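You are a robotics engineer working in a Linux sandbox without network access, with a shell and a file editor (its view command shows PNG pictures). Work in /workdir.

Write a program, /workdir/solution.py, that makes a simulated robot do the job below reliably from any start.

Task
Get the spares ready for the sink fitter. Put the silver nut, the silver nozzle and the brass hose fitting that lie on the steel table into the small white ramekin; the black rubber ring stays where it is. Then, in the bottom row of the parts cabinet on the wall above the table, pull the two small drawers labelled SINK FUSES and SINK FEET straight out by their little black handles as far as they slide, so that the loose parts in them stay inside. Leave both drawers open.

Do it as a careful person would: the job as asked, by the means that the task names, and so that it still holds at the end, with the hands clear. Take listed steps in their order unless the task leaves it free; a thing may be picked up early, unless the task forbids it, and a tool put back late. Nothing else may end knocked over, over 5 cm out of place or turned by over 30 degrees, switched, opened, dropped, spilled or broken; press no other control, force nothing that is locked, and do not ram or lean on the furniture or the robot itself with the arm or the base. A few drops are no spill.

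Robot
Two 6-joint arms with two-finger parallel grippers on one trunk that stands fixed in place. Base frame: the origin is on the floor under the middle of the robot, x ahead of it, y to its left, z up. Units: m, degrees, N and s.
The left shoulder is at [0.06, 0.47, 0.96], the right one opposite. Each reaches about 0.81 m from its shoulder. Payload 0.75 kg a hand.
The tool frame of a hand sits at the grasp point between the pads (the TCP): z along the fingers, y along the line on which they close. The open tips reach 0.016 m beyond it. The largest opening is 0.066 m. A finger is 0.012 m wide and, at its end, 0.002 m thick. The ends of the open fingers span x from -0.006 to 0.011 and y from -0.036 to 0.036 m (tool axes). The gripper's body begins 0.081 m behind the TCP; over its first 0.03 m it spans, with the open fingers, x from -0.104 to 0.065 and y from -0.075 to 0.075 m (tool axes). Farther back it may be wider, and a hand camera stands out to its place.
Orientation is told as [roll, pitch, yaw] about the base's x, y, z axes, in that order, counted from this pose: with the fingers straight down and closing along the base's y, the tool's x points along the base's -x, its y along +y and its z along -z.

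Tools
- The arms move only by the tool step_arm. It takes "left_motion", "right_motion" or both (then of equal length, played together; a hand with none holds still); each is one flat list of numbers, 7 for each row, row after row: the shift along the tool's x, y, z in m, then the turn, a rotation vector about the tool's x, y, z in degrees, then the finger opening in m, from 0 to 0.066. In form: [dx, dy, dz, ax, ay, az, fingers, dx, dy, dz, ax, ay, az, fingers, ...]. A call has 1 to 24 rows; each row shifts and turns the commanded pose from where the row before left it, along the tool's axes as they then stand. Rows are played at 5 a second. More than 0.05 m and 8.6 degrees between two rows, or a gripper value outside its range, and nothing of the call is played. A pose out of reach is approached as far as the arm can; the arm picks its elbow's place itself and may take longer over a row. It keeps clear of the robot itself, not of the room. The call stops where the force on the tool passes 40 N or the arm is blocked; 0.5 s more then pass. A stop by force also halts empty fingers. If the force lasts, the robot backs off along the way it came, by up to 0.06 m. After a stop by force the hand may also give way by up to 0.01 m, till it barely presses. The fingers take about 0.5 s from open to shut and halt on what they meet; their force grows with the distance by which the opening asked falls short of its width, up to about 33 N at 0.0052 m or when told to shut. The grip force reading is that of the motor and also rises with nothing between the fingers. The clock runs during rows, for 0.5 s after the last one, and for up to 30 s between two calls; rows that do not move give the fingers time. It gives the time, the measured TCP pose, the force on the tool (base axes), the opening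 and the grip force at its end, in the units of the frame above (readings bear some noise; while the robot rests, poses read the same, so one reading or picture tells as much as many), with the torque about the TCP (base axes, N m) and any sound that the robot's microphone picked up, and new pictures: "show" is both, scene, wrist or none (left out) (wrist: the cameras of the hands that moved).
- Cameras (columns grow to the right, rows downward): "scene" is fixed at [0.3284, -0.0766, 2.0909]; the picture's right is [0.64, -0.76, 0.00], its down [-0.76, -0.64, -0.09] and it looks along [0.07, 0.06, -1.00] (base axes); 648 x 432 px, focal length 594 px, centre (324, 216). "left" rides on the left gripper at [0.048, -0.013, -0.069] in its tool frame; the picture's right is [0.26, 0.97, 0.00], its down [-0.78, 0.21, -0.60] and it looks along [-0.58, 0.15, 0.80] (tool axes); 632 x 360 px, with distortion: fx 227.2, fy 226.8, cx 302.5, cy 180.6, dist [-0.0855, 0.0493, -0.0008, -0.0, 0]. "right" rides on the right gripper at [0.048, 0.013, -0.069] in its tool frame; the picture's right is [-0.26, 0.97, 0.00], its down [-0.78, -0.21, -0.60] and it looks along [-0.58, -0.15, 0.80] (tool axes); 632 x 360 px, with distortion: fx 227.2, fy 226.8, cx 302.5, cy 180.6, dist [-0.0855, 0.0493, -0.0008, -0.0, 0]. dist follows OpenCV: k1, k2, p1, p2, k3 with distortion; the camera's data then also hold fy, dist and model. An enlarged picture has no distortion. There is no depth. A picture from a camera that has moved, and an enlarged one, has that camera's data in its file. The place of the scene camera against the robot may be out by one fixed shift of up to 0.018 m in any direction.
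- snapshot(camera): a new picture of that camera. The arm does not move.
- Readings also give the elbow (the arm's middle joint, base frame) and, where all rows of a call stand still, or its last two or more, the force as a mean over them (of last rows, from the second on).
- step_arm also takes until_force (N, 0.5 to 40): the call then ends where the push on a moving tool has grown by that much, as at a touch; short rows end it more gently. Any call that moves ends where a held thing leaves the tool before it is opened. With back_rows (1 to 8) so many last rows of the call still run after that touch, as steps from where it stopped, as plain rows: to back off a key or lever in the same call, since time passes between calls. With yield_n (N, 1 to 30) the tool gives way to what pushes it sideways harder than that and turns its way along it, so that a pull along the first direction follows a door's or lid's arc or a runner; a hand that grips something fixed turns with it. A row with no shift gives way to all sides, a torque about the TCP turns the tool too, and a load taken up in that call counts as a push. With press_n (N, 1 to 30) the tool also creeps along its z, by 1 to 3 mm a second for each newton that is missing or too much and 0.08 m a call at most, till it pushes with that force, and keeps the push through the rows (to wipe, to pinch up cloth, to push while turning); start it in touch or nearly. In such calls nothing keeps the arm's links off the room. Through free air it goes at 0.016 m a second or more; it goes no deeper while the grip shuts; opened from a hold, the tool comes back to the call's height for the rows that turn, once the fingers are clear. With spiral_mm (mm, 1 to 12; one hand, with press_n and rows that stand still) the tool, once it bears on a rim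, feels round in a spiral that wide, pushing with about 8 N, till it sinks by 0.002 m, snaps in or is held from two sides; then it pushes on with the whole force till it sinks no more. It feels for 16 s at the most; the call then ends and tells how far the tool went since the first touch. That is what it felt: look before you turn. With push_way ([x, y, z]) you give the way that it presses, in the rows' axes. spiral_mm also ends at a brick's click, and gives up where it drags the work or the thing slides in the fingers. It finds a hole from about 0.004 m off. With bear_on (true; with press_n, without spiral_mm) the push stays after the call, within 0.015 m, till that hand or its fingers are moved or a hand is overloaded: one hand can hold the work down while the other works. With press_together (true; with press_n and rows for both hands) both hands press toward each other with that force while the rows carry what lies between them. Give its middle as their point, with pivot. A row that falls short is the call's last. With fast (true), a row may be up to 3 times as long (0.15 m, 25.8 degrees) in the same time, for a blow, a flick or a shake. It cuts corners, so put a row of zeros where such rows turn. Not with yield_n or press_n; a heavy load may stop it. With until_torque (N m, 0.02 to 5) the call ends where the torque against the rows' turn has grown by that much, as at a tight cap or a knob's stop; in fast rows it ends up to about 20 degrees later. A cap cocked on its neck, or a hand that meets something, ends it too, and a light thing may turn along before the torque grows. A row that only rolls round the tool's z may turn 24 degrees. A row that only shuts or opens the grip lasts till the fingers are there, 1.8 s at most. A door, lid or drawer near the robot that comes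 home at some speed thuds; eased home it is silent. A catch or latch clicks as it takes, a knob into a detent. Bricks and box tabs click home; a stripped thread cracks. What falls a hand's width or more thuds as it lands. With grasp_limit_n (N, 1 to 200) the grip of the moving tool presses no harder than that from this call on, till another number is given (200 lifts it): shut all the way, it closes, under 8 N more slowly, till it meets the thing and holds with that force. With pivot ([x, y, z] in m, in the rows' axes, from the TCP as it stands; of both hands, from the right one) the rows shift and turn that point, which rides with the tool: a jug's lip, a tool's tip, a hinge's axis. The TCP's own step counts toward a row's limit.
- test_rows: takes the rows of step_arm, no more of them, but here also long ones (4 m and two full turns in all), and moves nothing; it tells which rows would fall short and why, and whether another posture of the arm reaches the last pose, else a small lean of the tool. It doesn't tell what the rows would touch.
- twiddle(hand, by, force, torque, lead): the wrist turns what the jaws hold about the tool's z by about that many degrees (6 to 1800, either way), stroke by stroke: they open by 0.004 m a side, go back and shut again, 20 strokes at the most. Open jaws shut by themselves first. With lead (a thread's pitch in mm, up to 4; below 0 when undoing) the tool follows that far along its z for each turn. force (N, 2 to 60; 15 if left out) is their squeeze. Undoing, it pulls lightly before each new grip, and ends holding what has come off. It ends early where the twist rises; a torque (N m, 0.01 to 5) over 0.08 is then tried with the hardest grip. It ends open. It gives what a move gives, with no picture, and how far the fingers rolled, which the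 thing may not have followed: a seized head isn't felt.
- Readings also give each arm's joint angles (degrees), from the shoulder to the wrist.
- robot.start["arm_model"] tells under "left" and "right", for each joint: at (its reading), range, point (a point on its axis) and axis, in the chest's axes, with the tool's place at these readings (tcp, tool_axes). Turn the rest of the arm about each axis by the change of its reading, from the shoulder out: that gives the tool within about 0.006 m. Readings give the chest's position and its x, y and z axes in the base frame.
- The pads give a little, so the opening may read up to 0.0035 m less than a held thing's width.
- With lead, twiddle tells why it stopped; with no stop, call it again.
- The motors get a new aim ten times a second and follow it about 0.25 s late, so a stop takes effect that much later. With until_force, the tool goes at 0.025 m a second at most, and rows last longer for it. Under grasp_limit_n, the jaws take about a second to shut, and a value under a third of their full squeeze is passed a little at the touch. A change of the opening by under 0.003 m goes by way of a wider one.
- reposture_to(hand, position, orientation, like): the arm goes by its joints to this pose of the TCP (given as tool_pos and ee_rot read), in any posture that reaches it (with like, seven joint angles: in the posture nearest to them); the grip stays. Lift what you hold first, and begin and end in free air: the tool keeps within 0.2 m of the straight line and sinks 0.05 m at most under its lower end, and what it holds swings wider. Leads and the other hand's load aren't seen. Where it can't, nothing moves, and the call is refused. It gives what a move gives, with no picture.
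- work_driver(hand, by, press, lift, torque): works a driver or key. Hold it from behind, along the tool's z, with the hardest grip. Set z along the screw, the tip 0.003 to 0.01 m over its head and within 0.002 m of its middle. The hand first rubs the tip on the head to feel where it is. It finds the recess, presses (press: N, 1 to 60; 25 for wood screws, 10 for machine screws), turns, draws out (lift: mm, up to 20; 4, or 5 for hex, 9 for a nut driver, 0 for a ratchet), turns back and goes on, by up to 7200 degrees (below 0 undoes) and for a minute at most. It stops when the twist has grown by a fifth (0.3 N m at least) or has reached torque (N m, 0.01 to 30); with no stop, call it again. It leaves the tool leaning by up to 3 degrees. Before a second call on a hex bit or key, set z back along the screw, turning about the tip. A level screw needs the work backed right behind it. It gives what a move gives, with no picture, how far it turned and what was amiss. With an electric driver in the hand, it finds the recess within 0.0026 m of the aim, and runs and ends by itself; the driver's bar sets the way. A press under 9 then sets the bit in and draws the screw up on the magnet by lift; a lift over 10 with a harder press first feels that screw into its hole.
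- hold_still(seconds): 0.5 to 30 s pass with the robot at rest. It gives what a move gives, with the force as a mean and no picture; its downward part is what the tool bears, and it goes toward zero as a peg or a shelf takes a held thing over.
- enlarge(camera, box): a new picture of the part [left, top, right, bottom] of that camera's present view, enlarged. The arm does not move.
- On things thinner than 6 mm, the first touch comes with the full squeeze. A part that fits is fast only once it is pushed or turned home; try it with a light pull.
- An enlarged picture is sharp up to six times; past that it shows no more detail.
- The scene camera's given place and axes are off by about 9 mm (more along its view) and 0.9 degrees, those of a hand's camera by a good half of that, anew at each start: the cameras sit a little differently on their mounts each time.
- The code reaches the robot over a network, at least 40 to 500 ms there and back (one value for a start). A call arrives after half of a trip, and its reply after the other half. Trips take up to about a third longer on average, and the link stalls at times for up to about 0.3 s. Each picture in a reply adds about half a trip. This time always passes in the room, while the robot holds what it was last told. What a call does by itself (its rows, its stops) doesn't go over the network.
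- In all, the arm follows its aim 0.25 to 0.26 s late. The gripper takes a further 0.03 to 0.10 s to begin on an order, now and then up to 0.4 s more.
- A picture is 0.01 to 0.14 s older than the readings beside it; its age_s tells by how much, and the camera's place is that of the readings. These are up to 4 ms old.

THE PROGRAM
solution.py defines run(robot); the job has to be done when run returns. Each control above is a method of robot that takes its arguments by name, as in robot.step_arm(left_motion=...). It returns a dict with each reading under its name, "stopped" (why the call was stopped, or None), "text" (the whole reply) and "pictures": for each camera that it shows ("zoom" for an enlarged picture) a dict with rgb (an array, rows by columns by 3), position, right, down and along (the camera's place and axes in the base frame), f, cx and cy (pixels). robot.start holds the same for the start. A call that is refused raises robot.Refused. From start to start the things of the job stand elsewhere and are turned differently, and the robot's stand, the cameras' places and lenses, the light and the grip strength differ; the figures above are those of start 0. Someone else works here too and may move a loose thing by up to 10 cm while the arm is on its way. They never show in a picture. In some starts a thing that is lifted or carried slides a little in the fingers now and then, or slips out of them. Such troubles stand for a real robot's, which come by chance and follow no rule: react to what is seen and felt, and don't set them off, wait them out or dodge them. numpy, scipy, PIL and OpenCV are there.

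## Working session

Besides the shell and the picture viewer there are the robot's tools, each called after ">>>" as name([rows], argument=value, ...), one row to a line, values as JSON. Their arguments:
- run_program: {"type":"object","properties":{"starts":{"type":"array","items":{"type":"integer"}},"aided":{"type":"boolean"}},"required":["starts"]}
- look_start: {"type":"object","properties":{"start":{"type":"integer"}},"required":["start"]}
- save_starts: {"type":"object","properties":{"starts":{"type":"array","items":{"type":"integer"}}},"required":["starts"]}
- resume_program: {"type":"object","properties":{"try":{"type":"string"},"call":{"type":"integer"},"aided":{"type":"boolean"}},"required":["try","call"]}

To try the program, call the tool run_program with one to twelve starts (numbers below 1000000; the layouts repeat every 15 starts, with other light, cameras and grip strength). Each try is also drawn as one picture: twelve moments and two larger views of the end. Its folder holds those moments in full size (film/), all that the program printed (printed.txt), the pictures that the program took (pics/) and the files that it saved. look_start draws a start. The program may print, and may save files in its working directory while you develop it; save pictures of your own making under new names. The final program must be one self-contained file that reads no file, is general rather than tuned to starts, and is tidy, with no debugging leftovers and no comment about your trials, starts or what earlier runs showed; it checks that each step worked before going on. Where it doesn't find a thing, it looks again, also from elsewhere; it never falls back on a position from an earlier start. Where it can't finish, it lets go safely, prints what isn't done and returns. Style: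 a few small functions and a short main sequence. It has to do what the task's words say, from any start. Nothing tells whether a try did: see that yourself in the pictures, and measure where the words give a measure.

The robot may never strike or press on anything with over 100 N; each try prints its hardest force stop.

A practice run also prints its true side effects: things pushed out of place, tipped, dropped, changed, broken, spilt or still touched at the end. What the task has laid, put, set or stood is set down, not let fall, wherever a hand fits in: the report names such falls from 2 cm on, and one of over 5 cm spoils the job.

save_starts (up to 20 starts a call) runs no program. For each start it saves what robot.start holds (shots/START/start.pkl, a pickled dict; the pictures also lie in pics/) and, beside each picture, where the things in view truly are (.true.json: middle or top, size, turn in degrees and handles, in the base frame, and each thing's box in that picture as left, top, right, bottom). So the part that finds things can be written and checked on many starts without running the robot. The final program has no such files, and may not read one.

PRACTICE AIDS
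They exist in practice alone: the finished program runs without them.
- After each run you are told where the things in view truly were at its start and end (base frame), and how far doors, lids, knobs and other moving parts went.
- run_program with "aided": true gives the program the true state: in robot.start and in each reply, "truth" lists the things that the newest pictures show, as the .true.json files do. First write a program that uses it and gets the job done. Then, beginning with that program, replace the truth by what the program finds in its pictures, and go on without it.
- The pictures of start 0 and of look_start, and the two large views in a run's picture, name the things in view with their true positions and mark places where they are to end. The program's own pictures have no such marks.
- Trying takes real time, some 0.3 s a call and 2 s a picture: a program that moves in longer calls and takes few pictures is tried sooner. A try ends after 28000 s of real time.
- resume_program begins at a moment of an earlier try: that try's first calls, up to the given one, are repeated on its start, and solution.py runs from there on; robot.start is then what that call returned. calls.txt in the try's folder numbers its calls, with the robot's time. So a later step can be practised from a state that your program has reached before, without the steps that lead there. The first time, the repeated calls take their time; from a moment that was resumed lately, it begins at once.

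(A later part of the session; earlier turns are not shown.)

```bash
cd /workdir/dev; sed -n 420,500p p4_job.py; cat ed.py; cat tr.sh
```

```text
def draw_out(arm, column):
    """Pull slowly along the runners, stretch by stretch, and then in small steps. True if it felt the stop."""
    world, out = arm.world, arm.world.room[:3, 1]
    shut = arm.pose[:3, 3] @ out - world.pulled.setdefault(column, 0)
    stuck = False
    while not stuck and arm.width > 0.003 and world.pulled[column] < TRAVEL + 0.02:
        before = world.pulled[column]
        step = np.clip(TRAVEL - 0.005 - before, 0.006, 0.035)
        if step > 0.012:
            arm.relax()
        arm.glide(frame(step * out) @ arm.pose @ frame([0, 0, 0], rot("y", SWING * step)), step / 7)
        world.pulled[column] = arm.pose[:3, 3] @ out - shut
        stuck = world.pulled[column] < before + 0.003
    arm.relax()
    return stuck and arm.width > 0.003


def see_drawer(arm, column):
    """Look how far a drawer is out."""
    world = arm.world
    sight_cabinet(arm, column, 0.02, 4)
    view = arm.look(apply(world.room, handle_place(column)), 0.3)
    shape, slide = drawer_fronts([handle_place(column)], 0.001), np.c_[[[0.004], [0.01], [0.004]] * world.room[:3, :3].T, np.zeros((3, 3))]
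    fit, = best_of(view.fit(shape, world.room @ frame([0, out, 0]), slide, 0.0006, 0.002) for out in np.arange(0, 0.15, 0.015))
    if fit.score > 0.35:
        world.pulled[column] = min((np.linalg.inv(world.room) @ fit.pose)[1, 3], TRAVEL)


def pull_drawer(arm, column):
    """True if the drawer has come to its stop and stays there."""
    arm.fingers(0.032)
    try:
        grip_handle(arm, column)
        at_stop = draw_out(arm, column)
    finally:
        arm.fingers(0.032)
        arm.glide(arm.pose @ frame(-0.05 * UP))
    see_drawer(arm, column)
    return at_stop and arm.world.pulled[column] > TRAVEL - 0.008


def open_drawers(arm):
    """Pull the drawers from left to right, since the hand comes from the right. Gives the labels of the open ones."""
    columns = find_drawers(arm)
    return [label for label in sorted(columns, key=columns.get, reverse=True)
            if any(attempt(pull_drawer, arm, columns[label]) for _ in range(4))]


# ---------------------------------------------------------------- the job

def attempt(step, *arguments):
    """Gives what a step gives; if it runs into trouble, says so and gives None."""
    try:
        return step(*arguments)
    except Trouble as trouble:
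        print(trouble)


def run(robot):
    world = attempt(World, robot)
    if not world:
        print("Not done: the parts are not in the ramekin and the drawers are shut.")
        return
    arms = [Arm(side, world) for side in ("right", "left")]
    attempt(stow_parts, arms)
    attempt(stand_clear, arms)
    opened = [] if arms[0].load else attempt(open_drawers, arms[0]) or []
    attempt(stand_clear, arms)
    undone = [f"the {name} is not in the ramekin" for name in world.left_out()]
    undone += [f"{label} is not fully open" for label in LABELS if label not in opened]
    print("Not done: " + "; ".join(undone) + "." if undone else "All done.")
def sub(f,pairs):
    s=open(f).read()
    for a,b in pairs:
        assert s.count(a)==1,(f,a,s.count(a))
        s=s.replace(a,b)
    open(f,'w').write(s)
def between(f,a,b,new):
    s=open(f).read(); i=s.index(a); j=s.index(b,i+1); open(f,'w').write(s[:i]+new+s[j:])
#!/bin/bash
# tr.sh run from to : compact trace
awk -v a=${2:-0} -v b=${3:-99999} '{n=$0; sub(/^\[ */,"",n); split(n,x," "); if (x[1]+0>=a && x[1]+0<=b) print}' /workdir/runs/$1/trace.txt | sed -E 's/  */ /g; s/\[ /[/g; s/ \]/]/g; s/ merit [0-9.-]*//; s/^\[([0-9]+) [0-9.]+\]/\1/; s/ up 1.00//g; s/([0-9])\.([] ])/\1\2/g' | cut -c1-260
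```

```bash
cd /workdir/dev; cat p2_sight.py
```

```text
# ---------------------------------------------------------------- shapes
# A shape gives the points and tangents of the edges that it shows to an eye.

def strokes(lines, step):
    """Points and tangents along polylines."""
    points, tangents = [], []
    for line in map(np.array, lines):
        way = np.r_[0, np.cumsum(length(np.diff(line, axis=0)))]
        at = np.arange(way[-1] % step / 2, way[-1], step)
        points.append(np.stack([np.interp(at, way, axis) for axis in line.T], 1))
        tangents.append(unit(np.diff(line, axis=0))[np.searchsorted(way, at, "right") - 1])
    return np.concatenate(points), np.concatenate(tangents)


class Turned:
    """A solid given by rings (radius, height in mm), of which the first `hexagons` have six sides."""

    def __init__(self, rings, hexagons=0, ribs=()):
        self.rings, self.hexagons = np.array(rings) / 1000, hexagons
        self.ribs = [np.array(edge) / 1000 @ rot("z", angle) for edge in ribs for angle in np.arange(14) * 360 / 14]
        self.radius, self.height = self.rings.max(0)
        out, up = np.diff([[0, 0], *self.rings, [0, self.height]], axis=0).T
        ridges = np.flatnonzero(out[:-1] * up[1:] >= up[:-1] * out[1:])
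        self.loops = [self.ring(k, np.linspace(0, 2 * np.pi, 7 if k < hexagons else 37)) for k in ridges]
        self.hull, self.middle = np.concatenate(self.loops), UP * self.height / 2

    def ring(self, k, angles):
        radius, height = self.rings[k]
        return np.stack([radius * np.cos(angles), radius * np.sin(angles), height + 0 * angles], -1)

    def resting(self, place, turn=np.eye(3), level=TABLE_Z):
        """Its pose when it rests on a level, turned so, with its middle over `place`."""
        return frame([*(place - turn @ self.middle)[:2], level - (self.hull @ turn[2]).min()], turn)

    def turns(self, way):
        """The turns at which it can rest "upright", "fallen" over or "leaning" on something."""
        fallen = (99, 180) if self.hexagons else (90, 131, 180)
        tilts = {"upright": (0,), "fallen": fallen, "leaning": (0, 20, 40, 60, 80, *fallen)}[way]
        return [rot("ZYZ", [yaw, tilt, roll]) for tilt in tilts for yaw in range(0, 360 if tilt % 180 else 1, 15)
                for roll in ((10, 30, 50) if self.hexagons and tilt != 99 else (30,))]

    def __call__(self, eye):
        lines = self.loops + self.ribs
        for k, (radius, height) in enumerate(self.rings):
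            if k and height - self.rings[k - 1, 1] > 0.003:
                graze = np.arccos(radius / max(length(eye[:2]), radius)) * np.array([-1, 1])
                sides = np.arange(6) * np.pi / 3 if k < self.hexagons else np.arctan2(eye[1], eye[0]) + graze
                lines += list(np.stack([self.ring(k - 1, sides), self.ring(k, sides)], 1))
        points, tangents = strokes(lines, self.radius / 7)
        x, y, z = (points + unit(eye - points) * np.linspace(0.001, 3 * self.radius, 40)[:, None, None]).T
        flat = np.cos(np.arctan2(y, x) % (np.pi / 3) - np.pi / 6) / np.cos(np.pi / 6)
        out = np.hypot(x, y) * np.where(z < np.r_[0, self.rings[:, 1]][self.hexagons], flat, 1)
        seen = np.all(out > np.interp(z, self.rings[:, 1], self.rings[:, 0], 0, 0) - 0.0003, 1)
        return points[seen], tangents[seen]


SHAPES = {    # the most distinct first, which is the order in which they are looked for
    "ramekin": Turned([(35.5, 0), (38.1, 2), (42, 42), (37.9, 42)]),
    "ring": Turned([(23, 0), (23, 5), (15.5, 5)]),
    "nut": Turned([(13.5, 0), (15, 1.3), (15, 7.4), (13.5, 9), (6.2, 9), (8, 10.5), (8, 15.3), (6.5, 17)],
                  ribs=[[(15, y, 1.3), (15, y, 7.4)] for y in (-1.2, 1.2)]),
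    "hose fitting": Turned([(11.5, 0), (13, 1.1), (13, 8.3), (11.5, 10), (4.3, 10), (6.4, 11.5),
                            *[(6.4 + (step == 0), z + step) for z in (18.8, 26, 33.1) for step in (-0.9, 0, 0.9)],
                            (6.4, 34.8), (4.8, 36.3)], 4),
    "nozzle": Turned([(9.7, 0), (11, 1.5), (11, 6.3), (9.7, 8.2), (5, 8.2), (7, 9.5), (7, 22.5), (5.5, 24), (2, 24)], 4),
}


def fingertips(width):
    corners = np.array([(11.1, 6.8, 2), (8, 1.5, 16), (8, 0, 16), (-1.8, 0, 16), (-6.5, 1.1, 2)]) / 1000
    outline = strokes([(corners + [0, width / 2, 0]) * [1, side, 1] for side in (-1, 1)], 0.0006)
    return lambda eye: outline


def drawer_fronts(handles, step):
    """The shape of the drawer fronts whose handles have their middles at these places."""
    bend = np.linspace(0, np.pi / 2, 6)
    half = np.r_[[[0.028, FRONT, 0]], 0.0125 * np.c_[np.cos(bend), np.sin(bend) - 1, 0 * bend] + [0.0155, 0, 0]]
    bar = np.r_[half, half[::-1] * [-1, 1, 1]]
    face = np.array([[x * 0.0475, FRONT, 0.014 + z * 0.038] for x, z in [(-1, -1), (1, -1), (1, 1), (-1, 1), (-1, -1)]])

    def shape(eye):
        lines = []
        for place in handles:
            flank = 0.004 * unit(np.cross(np.gradient(bar, axis=0), eye - bar - place))
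            lines += [place + bar + flank, place + bar - flank, place + face]
        return strokes(lines, step)
    return shape


def handle_place(column, row=0, pulled=0.0):
    return np.array([column * COLUMN, pulled, HANDLE_Z + row * ROW])


def table_and_cabinet(eye):
    (right, back), (left, front) = TABLE
    edge = strokes([[[x, y, TABLE_Z] for x, y in [(right, back), (right, front), (left, front), (left, back)]]], 0.006)
    fronts = drawer_fronts([handle_place(*cell) for cell in np.ndindex(6, 4)], 0.025)(eye)
    return [np.concatenate(both) for both in zip(edge, fronts)]


# ---------------------------------------------------------------- seeing

# The score is the share of an outline that lies on edges; the merit also counts the outline's length.
Fit = namedtuple("Fit", "score merit pose")
NO_FIT = Fit(0, -np.inf, np.eye(4))


class View:
    """A picture free of distortion, its camera's pose and the run of its edges."""

    def __init__(self, picture, correction=np.eye(4)):
        self.rgb, self.f = picture["rgb"], picture["f"]
        self.size = np.array(self.rgb.shape[1::-1])
        self.centre = np.array([picture["cx"], picture["cy"]]) - 0.5
        self.pose = correction @ frame(picture["position"], np.transpose([picture[k] for k in ("right", "down", "along")]))
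        self.eye = self.pose[:3, 3]
        self.fields, self.unexplained = {}, np.ones(self.rgb.shape[:2], np.uint8)
        self.backdrop = None    # an earlier view from the same place, whose edges don't count

    def project(self, points):
        local = (points - self.eye) @ self.pose[:3, :3]
        return self.centre + self.f * local[..., :2] / np.maximum(local[..., 2:], 1e-3)

    def shows(self, points):
        pixels = self.project(points)
        return np.all((pixels >= 0) & (pixels < self.size - 1), -1)

    def colours(self, points):
        """The picture's colours at a two-dimensional array of points."""
        return cv2.remap(self.rgb, self.project(points).astype(np.float32), None, cv2.INTER_LINEAR).astype(float)

    def explain(self, outside, inside=None):
        """Leave the edges within a thing's corners, but for those in its hollow, out of all further fits."""
        for value, points in enumerate([outside] if inside is None else [outside, inside]):
            cv2.fillConvexPoly(self.unexplained, cv2.convexHull(self.project(points).astype(np.int32)), value)
        self.fields = {}

    def edges(self, grain, blur):
        """Per pixel, twice the direction across its edge, as a vector as long as the edge is clear."""
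        key = round(2 * max(grain, 1)) / 2, round(blur)
        if key not in self.fields and key[1]:
            self.fields[key] = cv2.GaussianBlur(self.edges(grain, 0), (0, 0), key[1])
        elif key not in self.fields:
            image = cv2.GaussianBlur(np.log(self.rgb.astype(np.float32) + 20), (0, 0), key[0])
            dy, dx = np.gradient(image * key[0], axis=(0, 1))
            double = ((dx + 1j * dy) ** 2).mean(-1)
            size = np.sqrt(abs(double)) + 1e-9
            usual = cv2.GaussianBlur(size, (0, 0), 6 * key[0]) + 0.004
            double *= np.tanh((size / usual) ** 2 / 2) / size ** 2
            field = np.stack([double.real, double.imag], -1).astype(np.float32)
            self.fields[key] = self.unexplained[..., None] * (field - (self.backdrop.edges(grain, 0) if self.backdrop else 0))
        return self.fields[key]

    def agreement(self, points, tangents, moves, grain, blur=0.0):
        """How well an outline lies on edges, after each move (a shift and a small turn about its middle)."""
        run = (self.project(points + 1e-4 * tangents) - self.project(points)) @ [1, 1j]
        spans = length(np.cross(tangents, unit(points - self.eye)))
        across = -np.exp(2j * np.angle(run)) * spans / spans.sum()
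        weights = np.stack([across.real, across.imag], -1).astype(np.float32).ravel()
        scale = self.f / length(points.mean(0) - self.eye)
        edges, axes = self.edges(grain * scale, blur * scale), np.eye(3)[:, None]
        effect = np.concatenate([[points - self.eye], axes + 0 * points, np.cross(axes, points - points.mean(0))])
        effect = (effect @ self.pose[:3, :3]).transpose(2, 0, 1).astype(np.float32)
        scores = []
        for some in np.array_split(np.c_[np.ones(len(moves)), moves].astype(np.float32), len(moves) // 1000 + 1):
            x, y, depth = some @ effect
            zoom, (cx, cy) = np.float32(self.f) / np.maximum(depth, 1e-3), self.centre.astype(np.float32)
            found = cv2.remap(edges, x * zoom + cx, y * zoom + cy, cv2.INTER_LINEAR)
            scores.append(found.reshape(len(some), -1) @ weights)
        return np.concatenate(scores)

    def outline(self, shape, pose):
        points, tangents = shape(apply(np.linalg.inv(pose), self.eye))
        return apply(pose, points), tangents @ pose[:3, :3].T

    def leeway(self, point, across, along, tilt=0, yaw=0):
        """Rows of moves: so far across and along the line of sight, so many degrees of tilt and of yaw."""
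        ray = unit(point - self.eye)
        side = unit(np.cross(ray, self.pose[:3, 0]))
        moves = np.diag(np.radians([0, 0, 0, tilt, tilt, yaw]))
        moves[:3, :3] = across * side, across * np.cross(ray, side), along * ray
        return moves

    def fit(self, shape, pose, leeway, grain, blur, tries=2000, rounds=16, toll=0.0):
        """The pose, within the leeway, at which a shape lies best on the edges, less a toll for moving it."""
        random = np.random.default_rng(0)
        points, tangents = self.outline(shape, pose)
        shares = random.uniform(-1, 1, (tries, len(leeway)))
        for width in np.linspace(blur, 0, rounds):
            tolls = toll * (1 - width / blur) * (shares ** 2).sum(1)
            best = shares[np.argsort(tolls - self.agreement(points, tangents, shares @ leeway, grain, width))[:40]]
            a, b, c = best[random.integers(40, size=(3, 400))]
            stray = random.uniform(0, 1, (400, 1)) * (b - c) + 0.02 * width / blur * random.normal(size=a.shape)
            shares = np.r_[best, np.clip(a + stray, -1, 1)]
        move, middle = best[0] @ leeway, points.mean(0)
        pose = frame(middle + move[:3], Rotation.from_rotvec(move[3:]).as_matrix()) @ frame(-middle) @ pose
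        points, tangents = self.outline(shape, pose)
        score = self.agreement(points, tangents, np.zeros((1, 6)), grain)[0] / max(self.shows(points).mean(), 0.6)
        return Fit(score, (score - 0.15) * np.sqrt(len(points)), pose)


def best_of(fits, count=1):
    return sorted(fits, key=lambda fit: -fit.merit)[:count]


def right_colour(view, name, pose):
    """Whether what lies at this pose is brass, black or silver, as the thing of that name is."""
    shape = SHAPES[name]
    body = shape.hull * [0.75, 0.75, 1] if name != "ring" else shape.ring(1, np.arange(40)) * [0.85, 0.85, 1]
    around = apply(pose, shape.middle) + 2 * shape.radius * np.c_[np.cos(np.arange(60)), np.sin(np.arange(60)), np.zeros(60)]
    around = around[view.shows(around)]
    if not len(around):
        return False
    own, table = (np.median(view.colours(points[None])[0], 0) + 10 for points in (apply(pose, body), around))
    red, green, blue = np.log(own / table)
    return green < -0.15 if name == "ring" else (red - blue > 0.4) == (name == "hose fitting")


def lettering(ink):
    """Writing, cropped and brought to a standard size and contrast."""
    rows, columns = np.flatnonzero(ink.max(1) > 0.5), np.flatnonzero(ink.max(0) > 0.5)
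    ink = cv2.resize(ink[rows[0]:rows[-1] + 1, columns[0]:columns[-1] + 1], (100, 12), interpolation=cv2.INTER_AREA)
    ink = cv2.GaussianBlur(ink, (0, 0), 0.8)
    return (ink - ink.mean()) / (ink.std() + 1e-6)


def label_misfit(view, room, handle, text):
    """How unlike the text the label over a handle is, with the letters' widths left free."""
    x, z = np.meshgrid(np.linspace(0.039, -0.039, 260), np.linspace(0.0435, 0.0235, 66))
    grey = view.colours(apply(room, handle + np.stack([x, FRONT + 0 * x, z], -1))).mean(-1)
    dark, light = np.percentile(grey, [3, 80])
    if light < dark + 20:
        return np.inf
    typed = cv2.putText(np.zeros((80, 45 * len(text)), np.uint8), text, (10, 60), cv2.FONT_HERSHEY_SIMPLEX, 2, 255, 7)
    seen, wanted = lettering(np.clip((light - grey) / (light - dark), 0, 1)), lettering(typed / 255)
    total = np.r_[0, np.full(99, np.inf)]
    for cost in ((seen[:, :, None] - wanted[:, None]) ** 2).mean(0):
        total = cost + np.min([total + 0.3, np.r_[np.inf, total[:-1]], np.r_[np.inf, np.inf, total[:-2]] + 0.3], 0)
    return total[-1] / 100


class World:
    """The room and the things on its table, as last seen."""

    def __init__(self, robot):
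        self.robot = robot
        self.things = {}    # name: pose, of what stands on the table
        self.stowed = {}    # name: pose from the ramekin's middle, of the parts that are in it
        self.pulled = {}    # column: how far that drawer of the bottom row is out
        self.backdrop = None    # the scene camera's view of the table without the things
        self.find_room()

    def find_room(self):
        """Fit the table and the cabinet, and correct the scene camera so that they come out level."""
        for reply in (self.robot.start, None, None):
            picture = (reply or self.robot.snapshot(camera="scene"))["pictures"]["scene"]
            view = View(picture)
            guesses = [frame([0.6, 0, 0], rot("z", yaw)) @ frame([-0.2, 0, 0]) for yaw in range(0, 181, 5)]
            rough = [view.fit(table_and_cabinet, pose, np.diag([0.25, 0.25, 0.01, 0, 0, 0.05]), 0.002, 0.008, 12000, 8)
                     for pose in guesses]
            fit, = best_of(view.fit(table_and_cabinet, fit.pose, view.leeway(fit.pose[:3, 3] + UP, 0.025, 0.06, 3, 3),
                                    0.002, 0.006, 10000, 30) for fit in best_of(rough, 5))
            if fit.score > 0.27:
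                self.correction = frame(view.eye, levelling(fit.pose)) @ frame(-view.eye)
                self.correction[2, 3] -= (self.correction @ fit.pose)[2, 3]
                self.room, self.scene = self.correction @ fit.pose, View(picture, self.correction)
                return
        raise Trouble("the table and the cabinet were not found")

    def places(self, step, margin):
        """A grid of places on the table."""
        low, high = TABLE + [[margin], [-margin]]
        lines = [np.linspace(a, b, int((b - a) / step) + 2) for a, b in zip(low, high)]
        return apply(self.room, list(itertools.product(*lines, [TABLE_Z])))

    def middle(self, name):
        return apply(self.things[name], SHAPES[name].middle)

    def table_view(self, zoom=4):
        """The scene camera's view of the table, pieced together from enlargements."""
        view = View(self.robot.snapshot(camera="scene")["pictures"]["scene"], self.correction)
        spots = np.concatenate([self.places(0.02, 0) + height * UP for height in (0, 0.04)])
        pixels, tile = view.project(spots[view.shows(spots)]).astype(int), view.size // zoom
        low = np.maximum(pixels.min(0) - 3, 0)
        corners = np.minimum(low + np.unique((pixels - low) // tile, axis=0) * tile, view.size - tile)
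        low, high = corners.min(0), corners.max(0) + tile
        rgb = cv2.resize(view.rgb[low[1]:high[1], low[0]:high[0]], None, fx=zoom, fy=zoom)
        for corner in corners:
            box = [int(v) for v in (*corner, *corner + tile)]
            piece = self.robot.enlarge(camera="scene", box=box)["pictures"]["zoom"]
            x, y = (corner - low) * zoom
            patch = rgb[y:y + view.size[1], x:x + view.size[0]]
            patch[:] = np.clip(piece["rgb"] * np.median((patch + 1.0) / (piece["rgb"] + 1.0), (0, 1)), 0, 255)
        return View({**piece, "rgb": rgb, "cx": piece["cx"] + x, "cy": piece["cy"] + y}, self.correction)

    def drawers(self):
        """The boxes that the pulled drawers fill."""
        return [np.array([[column * COLUMN - 0.05, FRONT, 1.2], [column * COLUMN + 0.05, FRONT + out, 1.28]])
                for column, out in self.pulled.items()]

    def hidden(self, point, eye):
        """Whether the cabinet or one of its drawers stands between a point and an eye."""
        ray = apply(np.linalg.inv(self.room), np.linspace(point, eye, 60))
        return any(box_gap(ray, box).min() < 0.004 for box in [CABINET, *self.drawers()])

    def in_sight(self, point):
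        """Whether the scene camera can see a point."""
        return self.scene.shows(point) and not self.hidden(point, self.scene.eye)

    def off_table(self, points):
        """How far points lie beyond the table's edge."""
        return box_gap(apply(np.linalg.inv(self.room), points)[..., :2], TABLE)

    def off_centre(self, point):
        """How far a point is from the ramekin's axis."""
        return length((point - self.middle("ramekin"))[:2]) if "ramekin" in self.things else np.inf

    def search(self, view, name, way):
        """The good fits of a thing that rests in this way: leaning in the ramekin, else on the table."""
        shape, rough, good = SHAPES[name], [], []
        places, level, reach, tilt = self.places(0.125, 0.06), TABLE_Z, 0.06, 3
        if way == "leaning":
            places, level, reach, tilt = [self.middle("ramekin")], FLOOR_Z, 0.027, 12
        slide, tries = np.c_[reach * self.room[:3, :2].T, np.zeros((2, 3))], int(2.2e6 * reach ** 2)
        for place in places:
            rough += best_of((view.fit(shape, shape.resting(place, turn, level), slide, 0.0005, 0.001, tries, 4)
                              for turn in shape.turns(way)), 24 // len(places))
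        for fit in best_of(rough, 16):
            fit = view.fit(shape, fit.pose, view.leeway(fit.pose[:3, 3], 0.002, 0.01, tilt, 13), 0.0005, 0.0005, 500, 8)
            place = apply(fit.pose, shape.middle)
            possible = name == "ramekin" or not 0.027 < self.off_centre(place) < 0.048
            if fit.score > 0.33 and possible and self.in_sight(place) and right_colour(view, name, fit.pose):
                good.append(fit)
        return good

    def survey(self, names=SHAPES):
        """Look for things with the scene camera. Gives the fits of those that it sees."""
        view, seen = self.table_view(), {}
        view.backdrop = self.backdrop
        for name in names:
            ways = ["upright", "fallen"] + ["leaning"] * ("ramekin" in self.things)
            fits = self.search(view, name, ways.pop(-1 if name in self.stowed else 0))
            if name in PARTS and not any(fit.score > 0.4 for fit in fits):
                fits += [fit for way in ways for fit in self.search(view, name, way)]
            if fits:
                shape, pose, seen[name] = SHAPES[name], best_of(fits)[0].pose, best_of(fits)[0]
                place = apply(pose, shape.middle)
                self.note(name, pose)
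                hollow = apply(pose, shape.loops[-1] * [0.93, 0.93, 1]) if name == "ramekin" else None
                view.explain(place + 1.1 * (apply(pose, shape.hull) - place), hollow)
        if not self.backdrop and all(name in seen for name in ("ramekin", *PARTS)):
            self.backdrop = view
        return seen

    def note(self, name, pose):
        """Take note that a thing has come to rest about this pose, in the ramekin or on the table."""
        shape, place = SHAPES[name], apply(pose, SHAPES[name].middle)
        if name in PARTS and self.off_centre(place) < 0.04:
            self.things.pop(name, None)
            self.stowed[name] = frame(-self.middle("ramekin")) @ shape.resting(place, pose[:3, :3], FLOOR_Z)
        else:
            self.things[name] = shape.resting(place, standing(pose))

    def left_out(self):
        """The parts that aren't known to be in the ramekin."""
        return [name for name in PARTS if name in self.things or name not in self.stowed]

    def tubes(self, skip=()):
        """The things on the table and in the ramekin as upright tubes: middle, inner and outer radius, top."""
        things = {name: frame(self.middle("ramekin")) @ pose for name, pose in self.stowed.items() if "ramekin" in self.things}
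        for name, pose in {**things, **self.things}.items():
            if name not in skip:
                hull, middle = apply(pose, SHAPES[name].hull), apply(pose, SHAPES[name].middle)
                yield middle, 0.038 if name == "ramekin" else -1, length((hull - middle)[:, :2]).max(), hull[:, 2].max()

    def gaps(self, points, skip=()):
        """Distances from points to the furniture, less a margin, and to the things on the table."""
        local = apply(np.linalg.inv(self.room), points)
        with_handles = [box + [[0, 0, -0.01], [0, 0.03, 0]] for box in self.drawers()]
        gaps = [box_gap(local, box) - 0.012 for box in [*FURNITURE, *with_handles]]
        gaps += [box_gap(local, np.c_[TABLE, [0, TABLE_Z]]) + 0.004, box_gap(points, PLATE) - 0.01]
        return np.min(gaps + [tube_gap(points, *tube) for tube in self.tubes(skip)], 0)
```

```bash
cd /workdir/dev; cat x_log.py; cat t_flow.py; cat t_plan.py
```

```text
# ================================================================ development log
import pickle as _pk, time as _time, traceback as _tb
_NAMES={'nut':'wash arm nut','nozzle':'rinse nozzle','hose fitting':'hose tail','ramekin':'ramekin'}
_LOG=[]; _S={'t':0,'n':0,'truth':{},'reply':None,'view':None}
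def _mm(v): return np.round(np.asarray(v)*1000,1)
_OUT=open('trace.txt','w'); _print=print
def _say(*a): _print(f"[{_S['n']:3d} {_S['t']:6.1f}]",*a,flush=True,file=_OUT)
def print(*a): _print(*a); _say('PRINT',*a)
class _Robot:
    def __init__(s,r):
        s.r=r; s.start=r.start; s.Refused=r.Refused; s.note(r.start)
    def note(s,rep):
        _S['t']=rep.get('time',_S['t'])
        for t in rep.get('truth',[]) or []:
            o=_S['truth'].get(t['name']); _S['truth'][t['name']]=t
            if o and 'centre' in t and 'drawer' not in t['name'] and t['name']!=_S.get('held') and length(np.subtract(t['centre'],o['centre']))>0.003:
                _say('   TRUTH MOVED',t['name'],_mm(np.subtract(t['centre'],o['centre'])),'tilt',t.get('tilt'))
    def __getattr__(s,k):
        def f(**kw):
            rep=getattr(s.r,k)(**kw); _S['n']+=1; s.note(rep)
            if k not in('enlarge','snapshot'):
                _S['reply']=rep
                if rep['stopped'] or 'short' in rep['text']: _say('   STOP',rep['stopped'],'|',rep['text'][:300].replace('\n',' / ') if not rep['stopped'] else '')
                for key in rep:
                    if 'sound' in key and rep[key]: _say('   SOUND',key,rep[key])
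            return rep
        return f
def _keep(tag,view,items=(),**kw):
    e=dict(n=_S['n'],tag=tag,jpg=cv2.imencode('.jpg',view.rgb[...,::-1],[1,96])[1],f=view.f,centre=view.centre,pose=view.pose,pts=[view.project(view.outline(sh,p)[0]).astype(np.float16) for sh,p in items],truth=dict(_S['truth']),**kw)
    _LOG.append(e); return len(_LOG)-1
def _wrap(owner,name,after=None,before=None):
    get,put=(owner.get,owner.__setitem__) if isinstance(owner,dict) else (lambda k:getattr(owner,k),lambda k,v:setattr(owner,k,v))
    old=get(name)
    def new(*a,**k):
        c=before(*a,**k) if before else None
        r=old(*a,**k)
        if after: after(r,c,*a,**k)
        return r
    put(name,new)
_G=globals(); _FITS=[]
_wrap(View,'fit',lambda r,c,v,shape,*a,**k:_FITS.append((shape,r)))
def _looked(r,c,*a,**k): _S['view']=r; _S['pose0']=r.pose; _FITS.clear()
_wrap(Arm,'look',_looked); _wrap(World,'table_view',_looked)
def _st(arm):
    r=_S['reply'] or {}
    return f"lead {_mm((arm.aim-arm.reading)[:3,3])} F {r.get(arm.side+'_force')} w {arm.width} bend {np.degrees(inverse(arm.side,arm.reading)[2]):.0f}"
def _desc(arm,P):
    q=np.degrees(arm.joints(P)); return f"at {_mm(P[:3,3])} pitch {np.degrees(np.arcsin(-P[2,2])):.0f} q {np.round(q)}"
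def _seen(kind,fit,arm,name,guess,reach,ok):
    sh=SHAPES[name]
    i=_keep(f"{kind} {name} {fit.score:.2f}{'' if ok else ' NO'}",_S['view'],[(sh,fit.pose)],name=name,guess=guess,fit=fit.pose,hand=arm.pose,q=arm.angles,side=arm.side,width=arm.width,reach=reach,load=arm.load,room=arm.world.room)
    _say(f"  {kind}#{i} {name} r{reach*1000:.0f} score {fit.score:.2f} {'' if ok else 'NONE'} shift {_mm(apply(fit.pose,sh.middle)-apply(guess,sh.middle))} tilt {np.degrees(np.arccos(min(fit.pose[2,2],1))):.1f}")
_wrap(_G,'find',lambda r,c,arm,name,place,reach:_seen('find',r if r.score else best_of([f for _,f in _FITS])[0],arm,name,SHAPES[name].resting(place),reach,r.score))
_wrap(_G,'track',lambda r,c,arm,name,pose,reach,tilt:_seen('load' if tilt>10 else 'track',r,arm,name,pose,reach,1))
def _cal(r,c,arm):
    if c<0.9 and not arm.load:
        i=_keep(f"fingers {_FITS[-1][1].score:.2f}",_S['view'],[(_FITS[-1][0],_FITS[-1][1].pose)])
        _say(f"  calibrate#{i} {arm.side} {_FITS[-1][1].score:.2f} mount {_mm(arm.mount.pose[:3,3])}")
_wrap(Arm,'calibrate',_cal,lambda arm:arm.mount.score)
def _survey(r,c,w,names=SHAPES):
    i=_keep('survey',_S['view'],[(SHAPES[n],f.pose) for n,f in r.items()],room=w.room,things=dict(w.things))
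    def one(n,f):
        p=apply(f.pose,SHAPES[n].middle); t=_S['truth'].get(_NAMES.get(n))
        return f"{n[:4]} {f.score:.2f}"+(' IN' if n in w.stowed and n not in w.things else '')+(f" t{np.degrees(np.arccos(min(1,f.pose[2,2]))):.0f}" if f.pose[2,2]<.97 else '')+(f" e{np.round(_mm(p[:2]-t['centre'][:2]))}" if t else '')
    _say(f"survey#{i} cpu {_time.process_time()-c:.0f}s",'; '.join(one(n,f) for n,f in r.items()),*(['| MISSING',[n for n in names if n not in r]] if len(r)<len(names) else []))
_wrap(World,'survey',_survey,lambda *a:_time.process_time())
_wrap(World,'find_room',lambda r,c,w:_say('room',_mm(w.room[:3,3]),round(np.degrees(np.arctan2(w.room[1,0],w.room[0,0])),1)))
_wrap(Arm,'settle',lambda r,c,arm,goal,*a:_say(f"  settle {r} calls {_S['n']-c} miss {_mm((arm.pose-goal)[:3,3])} deg {degrees_apart(arm.pose,goal):.1f}",_st(arm)),lambda *a:_S['n'])
_wrap(Arm,'travel',lambda r,c,arm,goal,*a:_say(f" travel {arm.side} {_desc(arm,goal)} miss {_mm((arm.pose-goal)[:3,3])}",_st(arm)))
_wrap(Arm,'fingers',lambda r,c,arm,o:_say(f"  fingers {o:.4f} moved {_mm(arm.pose[:3,3]-c)}",_st(arm)),lambda arm,o:arm.pose[:3,3])
for _n in ('pick_up','put_in_ramekin','put_on_table','set_down','scout','pull_drawer','find_drawers'):
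    _wrap(_G,_n,None,lambda arm,*a,_n=_n:_say('==',_n,getattr(arm,'side',''),[x for x in a if isinstance(x,(str,int))]))
def _rel(r,c,arm):
    low=apply(r@arm.load[1],SHAPES[arm.load[0]].hull)[:,2].min()-FLOOR_Z
    _say(f"  release plan fall {low*1000:.0f} slot {_mm((apply(r,arm.load[1][:3,3])-arm.world.middle('ramekin'))[:2])} held {_mm(arm.load[1][:3,3])}",_desc(arm,r))
_wrap(_G,'release_pose',_rel)
_wrap(Arm,'lower',lambda r,c,arm,goal:_say(f"  lower miss {_mm((arm.pose-goal)[:3,3])}",_st(arm)))
def _err(arm): return f"offsets {np.degrees(arm.offsets).round(1)} shift {_mm(arm.shift)}"
_wrap(_G,'face',lambda r,c,arm,*a:_say("  faced",_err(arm)))
_wrap(_G,'pick_up',lambda r,c,arm,*a:_say("  picked",_err(arm)))
_wrap(Arm,'fingers',None,lambda arm,o:o==0 and _S.update(held=_NAMES.get(_S.get('want'))))
_wrap(_G,'pick_up',None,lambda arm,name:_S.update(want=name,held=None))
def _letgo(arm):
    n,held=arm.load; T=_S['truth']; w=arm.world
    if _NAMES[n] in T and 'ramekin' in w.things and 'ramekin' in T:
        t=T[_NAMES[n]]; P=arm.pose@held
        _say(f" LETGO {n} believed {_mm((apply(P,SHAPES[n].middle)-w.middle('ramekin'))[:2])} gap {1000*(apply(P,SHAPES[n].hull)[:,2].min()-FLOOR_Z):.0f} tilt {np.degrees(np.arccos(min(1,P[2,2]))):.0f} true {_mm(np.subtract(t['centre'],T['ramekin']['centre'])[:2])} gap {1000*(t['foot_top_z'][0]-FLOOR_Z):.0f} tilt {t.get('tilt')}")
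_wrap(_G,'let_go',lambda *a:_S.update(held=None),_letgo)
_wrap(Arm,'detour',lambda r,c,arm,end:abs(r[15]-(r[0]+r[-1])/2).max()>1e-6 and _say(f"  detour via {np.degrees(r[15]-(r[0]+r[-1])/2).round()} least gap {1000*arm.clearance(r,arm.grip).min():.0f}"))
_wrap(Arm,'glide',lambda r,c,arm,goal,*a:arm.grip==0 and not arm.load and _say(f"   pull {r} moved(room) {_mm((arm.pose-c)[:3,3]@arm.world.room[:3,:3])}",_st(arm)),lambda arm,*a:arm.pose)
def _cab(arm,column,reach,tilt,old=sight_cabinet):
    before=arm.pose
    try: return old(arm,column,reach,tilt)
    finally:
        v=_S['view']; sh,f=_FITS[-1]
        i=_keep(f"cab{column} {f.score:.2f}",v,[(sh,f.pose)],room=arm.world.room,fit=f.pose,hand=before,q=arm.angles,side=arm.side,column=column,pulled=dict(arm.world.pulled))
        _say(f"  cabinet#{i} col {column} score {f.score:.2f} moved(room) {_mm((arm.pose-before)[:3,3]@arm.world.room[:3,:3])} deg {degrees_apart(arm.pose,before):.1f}")
sight_cabinet=_cab
_wrap(_G,'label_misfit',lambda r,c,v,room,h,text:_say(f"  label#{_keep('label',v,room=room,handle=h) if text==LABELS[0] else ''} {text} {r:.2f}"))
def _meas(r,c,arm,column):
    sh,f=max(_FITS,key=lambda p:p[1].merit); i=_keep(f"out {f.score:.2f}",_S['view'],[(sh,f.pose)])
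    _say(f"  drawer#{i} col {column} felt {c} seen {(np.linalg.inv(arm.world.room)@f.pose)[1,3]:.4f} score {f.score:.2f}")
_wrap(_G,'see_drawer',_meas,lambda arm,column:arm.world.pulled.get(column))
_wrap(_G,'draw_out',lambda r,c,arm,column:_say(f"  draw_out {r} felt {(arm.pose-c)[:3,3]@arm.world.room[:3,1]:.4f}",_st(arm)),lambda arm,column:arm.pose)
_wrap(_G,'find_corner',lambda r,c,arm,out:_say(f"  corner last phantom {_FITS[-1][1].score:.2f} {_err(arm)}"))
_wrap(Arm,'back_off',lambda r,c,arm:_S['n']>c[0] and _say(f"  back_off {arm.side} {_mm((arm.pose-c[1])[:3,3])}"),lambda arm:(_S['n'],arm.pose))
_run=run
def run(robot):
    np.set_printoptions(suppress=True,linewidth=250)
    try: _run(_Robot(robot))
    finally:
        import resource; _say('cpu',round(_time.process_time()),'MB',resource.getrusage(0).ru_maxrss//1024); _pk.dump(_LOG,open('log.pkl','wb'))
# dry run on a purely kinematic stand-in: catches Python errors and planning dead ends only
import sys,os
os.chdir('/tmp'); sys.path.insert(0,'/workdir/dev')
for f in ('p1_model','p2_sight','p3_arm','p4_job'): exec(compile(open(f'/workdir/dev/{f}.py').read(),f'/workdir/dev/{f}.py','exec'))
from common import load,origin,RC
NAMES={'nut':'wash arm nut','nozzle':'rinse nozzle','hose fitting':'hose tail','ramekin':'ramekin'}
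s0,T=load(int(sys.argv[1]))
class Fake:
    class Refused(Exception): pass
    def __init__(s):
        s.start=s0; s.pose={k:frame(s0[k+'_tool_pos'],rot('xyz',s0[k+'_ee_rot'])@np.diag([-1.,1,-1])) for k in SHOULDER}; s.w={k:.066 for k in SHOULDER}; s.t=0; s.aim=dict(s.pose)
        s.cam={k:np.linalg.inv(s.pose[k])@View(s0['pictures'][k]).pose for k in SHOULDER}
    def rep(s):
        r=dict(stopped=None,text='',time=s.t)
        for k,P in s.pose.items():
            r[k+'_tool_pos']=P[:3,3]; r[k+'_ee_rot']=Rotation.from_matrix(P[:3,:3]@np.diag([-1.,1,-1])).as_euler('xyz',degrees=True); r[k+'_grip_width']=s.w[k]
        return r
    def step_arm(s,**kw):
        for k in SHOULDER:
            rows=np.reshape(kw.get(k+'_motion',[]),(-1,7)); assert len(rows)<=24
            for r in rows:
                assert length(r[:3])<=.05 and length(r[3:6])<=8.6
                s.aim[k]=s.aim[k]@frame(r[:3],Rotation.from_rotvec(r[3:6],degrees=True).as_matrix()); s.w[k]=max(r[6],.014); s.t+=.2
                c,q=inverse(k,s.aim[k]),inverse(k,s.pose[k]); b=float(os.environ.get('K',1.05))*np.radians([0.13,0.45+1.05*length((s.pose[k][:3,3]-SHOULDER[k])[:2]),0.3,0.1,0.17,0.05])
                s.pose[k]=forward(k,np.clip(q,c-b,c+b))[1]
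                if s.pose[k][2,3]>1.15 and r[6]==0 and (s.pose[k][:3,3]-origin(T))@RC[:,1]>.128: s.pose[k][:3,3]-=RC[:,1]*((s.pose[k][:3,3]-origin(T))@RC[:,1]-.128)
        s.t+=.7; return s.rep()
    def reposture_to(s,hand,position,orientation,like): s.aim[hand]=s.pose[hand]=frame(position,rot('xyz',orientation)@np.diag([-1.,1,-1])); return s.rep()
    def snapshot(s,camera): return dict(pictures={camera:s0['pictures'][camera]})
    def enlarge(s,camera,box):
        p=dict(s0['pictures'][camera]); H,W=p['rgb'].shape[:2]; assert 0<=box[0]<box[2]<=W and 0<=box[1]<box[3]<=H,box
        k=W/(box[2]-box[0]); p['rgb']=cv2.resize(p['rgb'][box[1]:box[3],box[0]:box[2]],(W,H),interpolation=cv2.INTER_CUBIC); p['f']*=k; p['cx']=(p['cx']-box[0])*k; p['cy']=(p['cy']-box[1])*k
        if camera!='scene':
            C=s.pose[camera]@s.cam[camera]; p.update(position=C[:3,3],right=C[:3,0],down=C[:3,1],along=C[:3,2])
        return dict(pictures=dict(zoom=p))
real=View.fit
def fit(v,shape,pose,leeway,grain,blur,tries=0,rounds=0,toll=0):
    real(v,shape,pose,leeway,grain,blur,50,1); return Fit(.6,5+(pose[2,2]>.99),pose)
View.fit=fit; right_colour=lambda *a:True
label_misfit=lambda v,room,h,text:0.2 if (text=='SINK FEET')==(h[0]<.05) else .6
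def find_room(w): w.room=frame(origin(T),RC); w.correction=np.eye(4); w.scene=View(s0['pictures']['scene']); w.first=True
World.find_room=find_room
def survey(w,names=None):
    w.table_view()
    if w.first:
        for k,n in NAMES.items():
            if n in T and k not in sys.argv[2:]: w.things[k]=SHAPES[k].resting(np.array(T[n]['centre']))
    w.first=False; return {}
World.survey=survey
exec(compile(open('/workdir/dev/x_log.py').read(),'/workdir/dev/x_log.py','exec'))
run(Fake())
import sys,time
for f in ('p1_model','p2_sight','p3_arm','p4_job'): exec(open(f'/workdir/dev/{f}.py').read())
from common import load,origin,RC
NAMES={'nut':'wash arm nut','nozzle':'rinse nozzle','hose fitting':'hose tail','ramekin':'ramekin'}
class R: pass
def mk(i):
    s,T=load(i); r=R(); r.start=s
    w=World.__new__(World); w.robot=r; w.things={}; w.stowed={}; w.pulled={}; w.room=frame(origin(T),RC); w.eye=s['pictures']['scene']['position']
    for k,n in NAMES.items():
        if n in T: w.things[k]=SHAPES[k].resting(np.array(T[n]['centre']))
    return w,[Arm(x,w) for x in ('right','left')]
def desc(arm,P):
    q=np.degrees(arm.joints(P)); h=np.degrees(np.arctan2(P[1,2],P[0,2]))
    return f"pitch {np.degrees(np.arcsin(-P[2,2])):.0f} dh {h-q[0]:.0f} bend {q[2]:.0f} q4 {q[3]:.0f} q5 {q[4]:.0f}"
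if __name__=='__main__':
  for i in map(int,sys.argv[1:]):
    w,arms=mk(i)
    if 'ramekin' not in w.things: print(i,'no ramekin'); continue
    print('== layout',i,{a.side:(round(float(length((w.middle('ramekin')-SHOULDER[a.side])[:2])),3),round(np.degrees(ramekin_pitch(a)))) for a in arms})
    for name in PARTS:
        if name not in w.things: print('  no',name); continue
        t=time.time(); W={'nut':.0148,'nozzle':.0136,'hose fitting':.013}[name]; pose0=w.things[name]
        plans={a:plan_grip(a,name,pose0) for a in arms}; del w.things[name]
        rel={a:plan_release(a,(name,np.linalg.inv(plans[a][1])@pose0),W) for a in arms}
        worth={a:plans[a][0]+max(rel[a][0],-1) for a in arms}
        arm=max(arms,key=worth.get); g=plans[arm][1]
        line=f"  {name[:6]:6s} {[ (round(float(plans[a][0]),1),round(float(rel[a][0]),1)) for a in arms]} {arm.side:5s} {desc(arm,g)}"
        arm.load=name,np.linalg.inv(g)@pose0
        P=rel[arm][1]; pose=P@arm.load[1]; low=apply(pose,SHAPES[name].hull)[:,2].min()-FLOOR_Z
        if rel[arm][0]>-1:
            line+=f" | {desc(arm,P)} fall {low*1000:.0f} slot {np.round((apply(pose,SHAPES[name].middle)-w.middle('ramekin'))[:2]*1000)}"
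            w.stow(name,pose)
        else: line+=' RELAY'
        arm.load=None
        print(line,f"{time.time()-t:.1f}s",flush=True)
```

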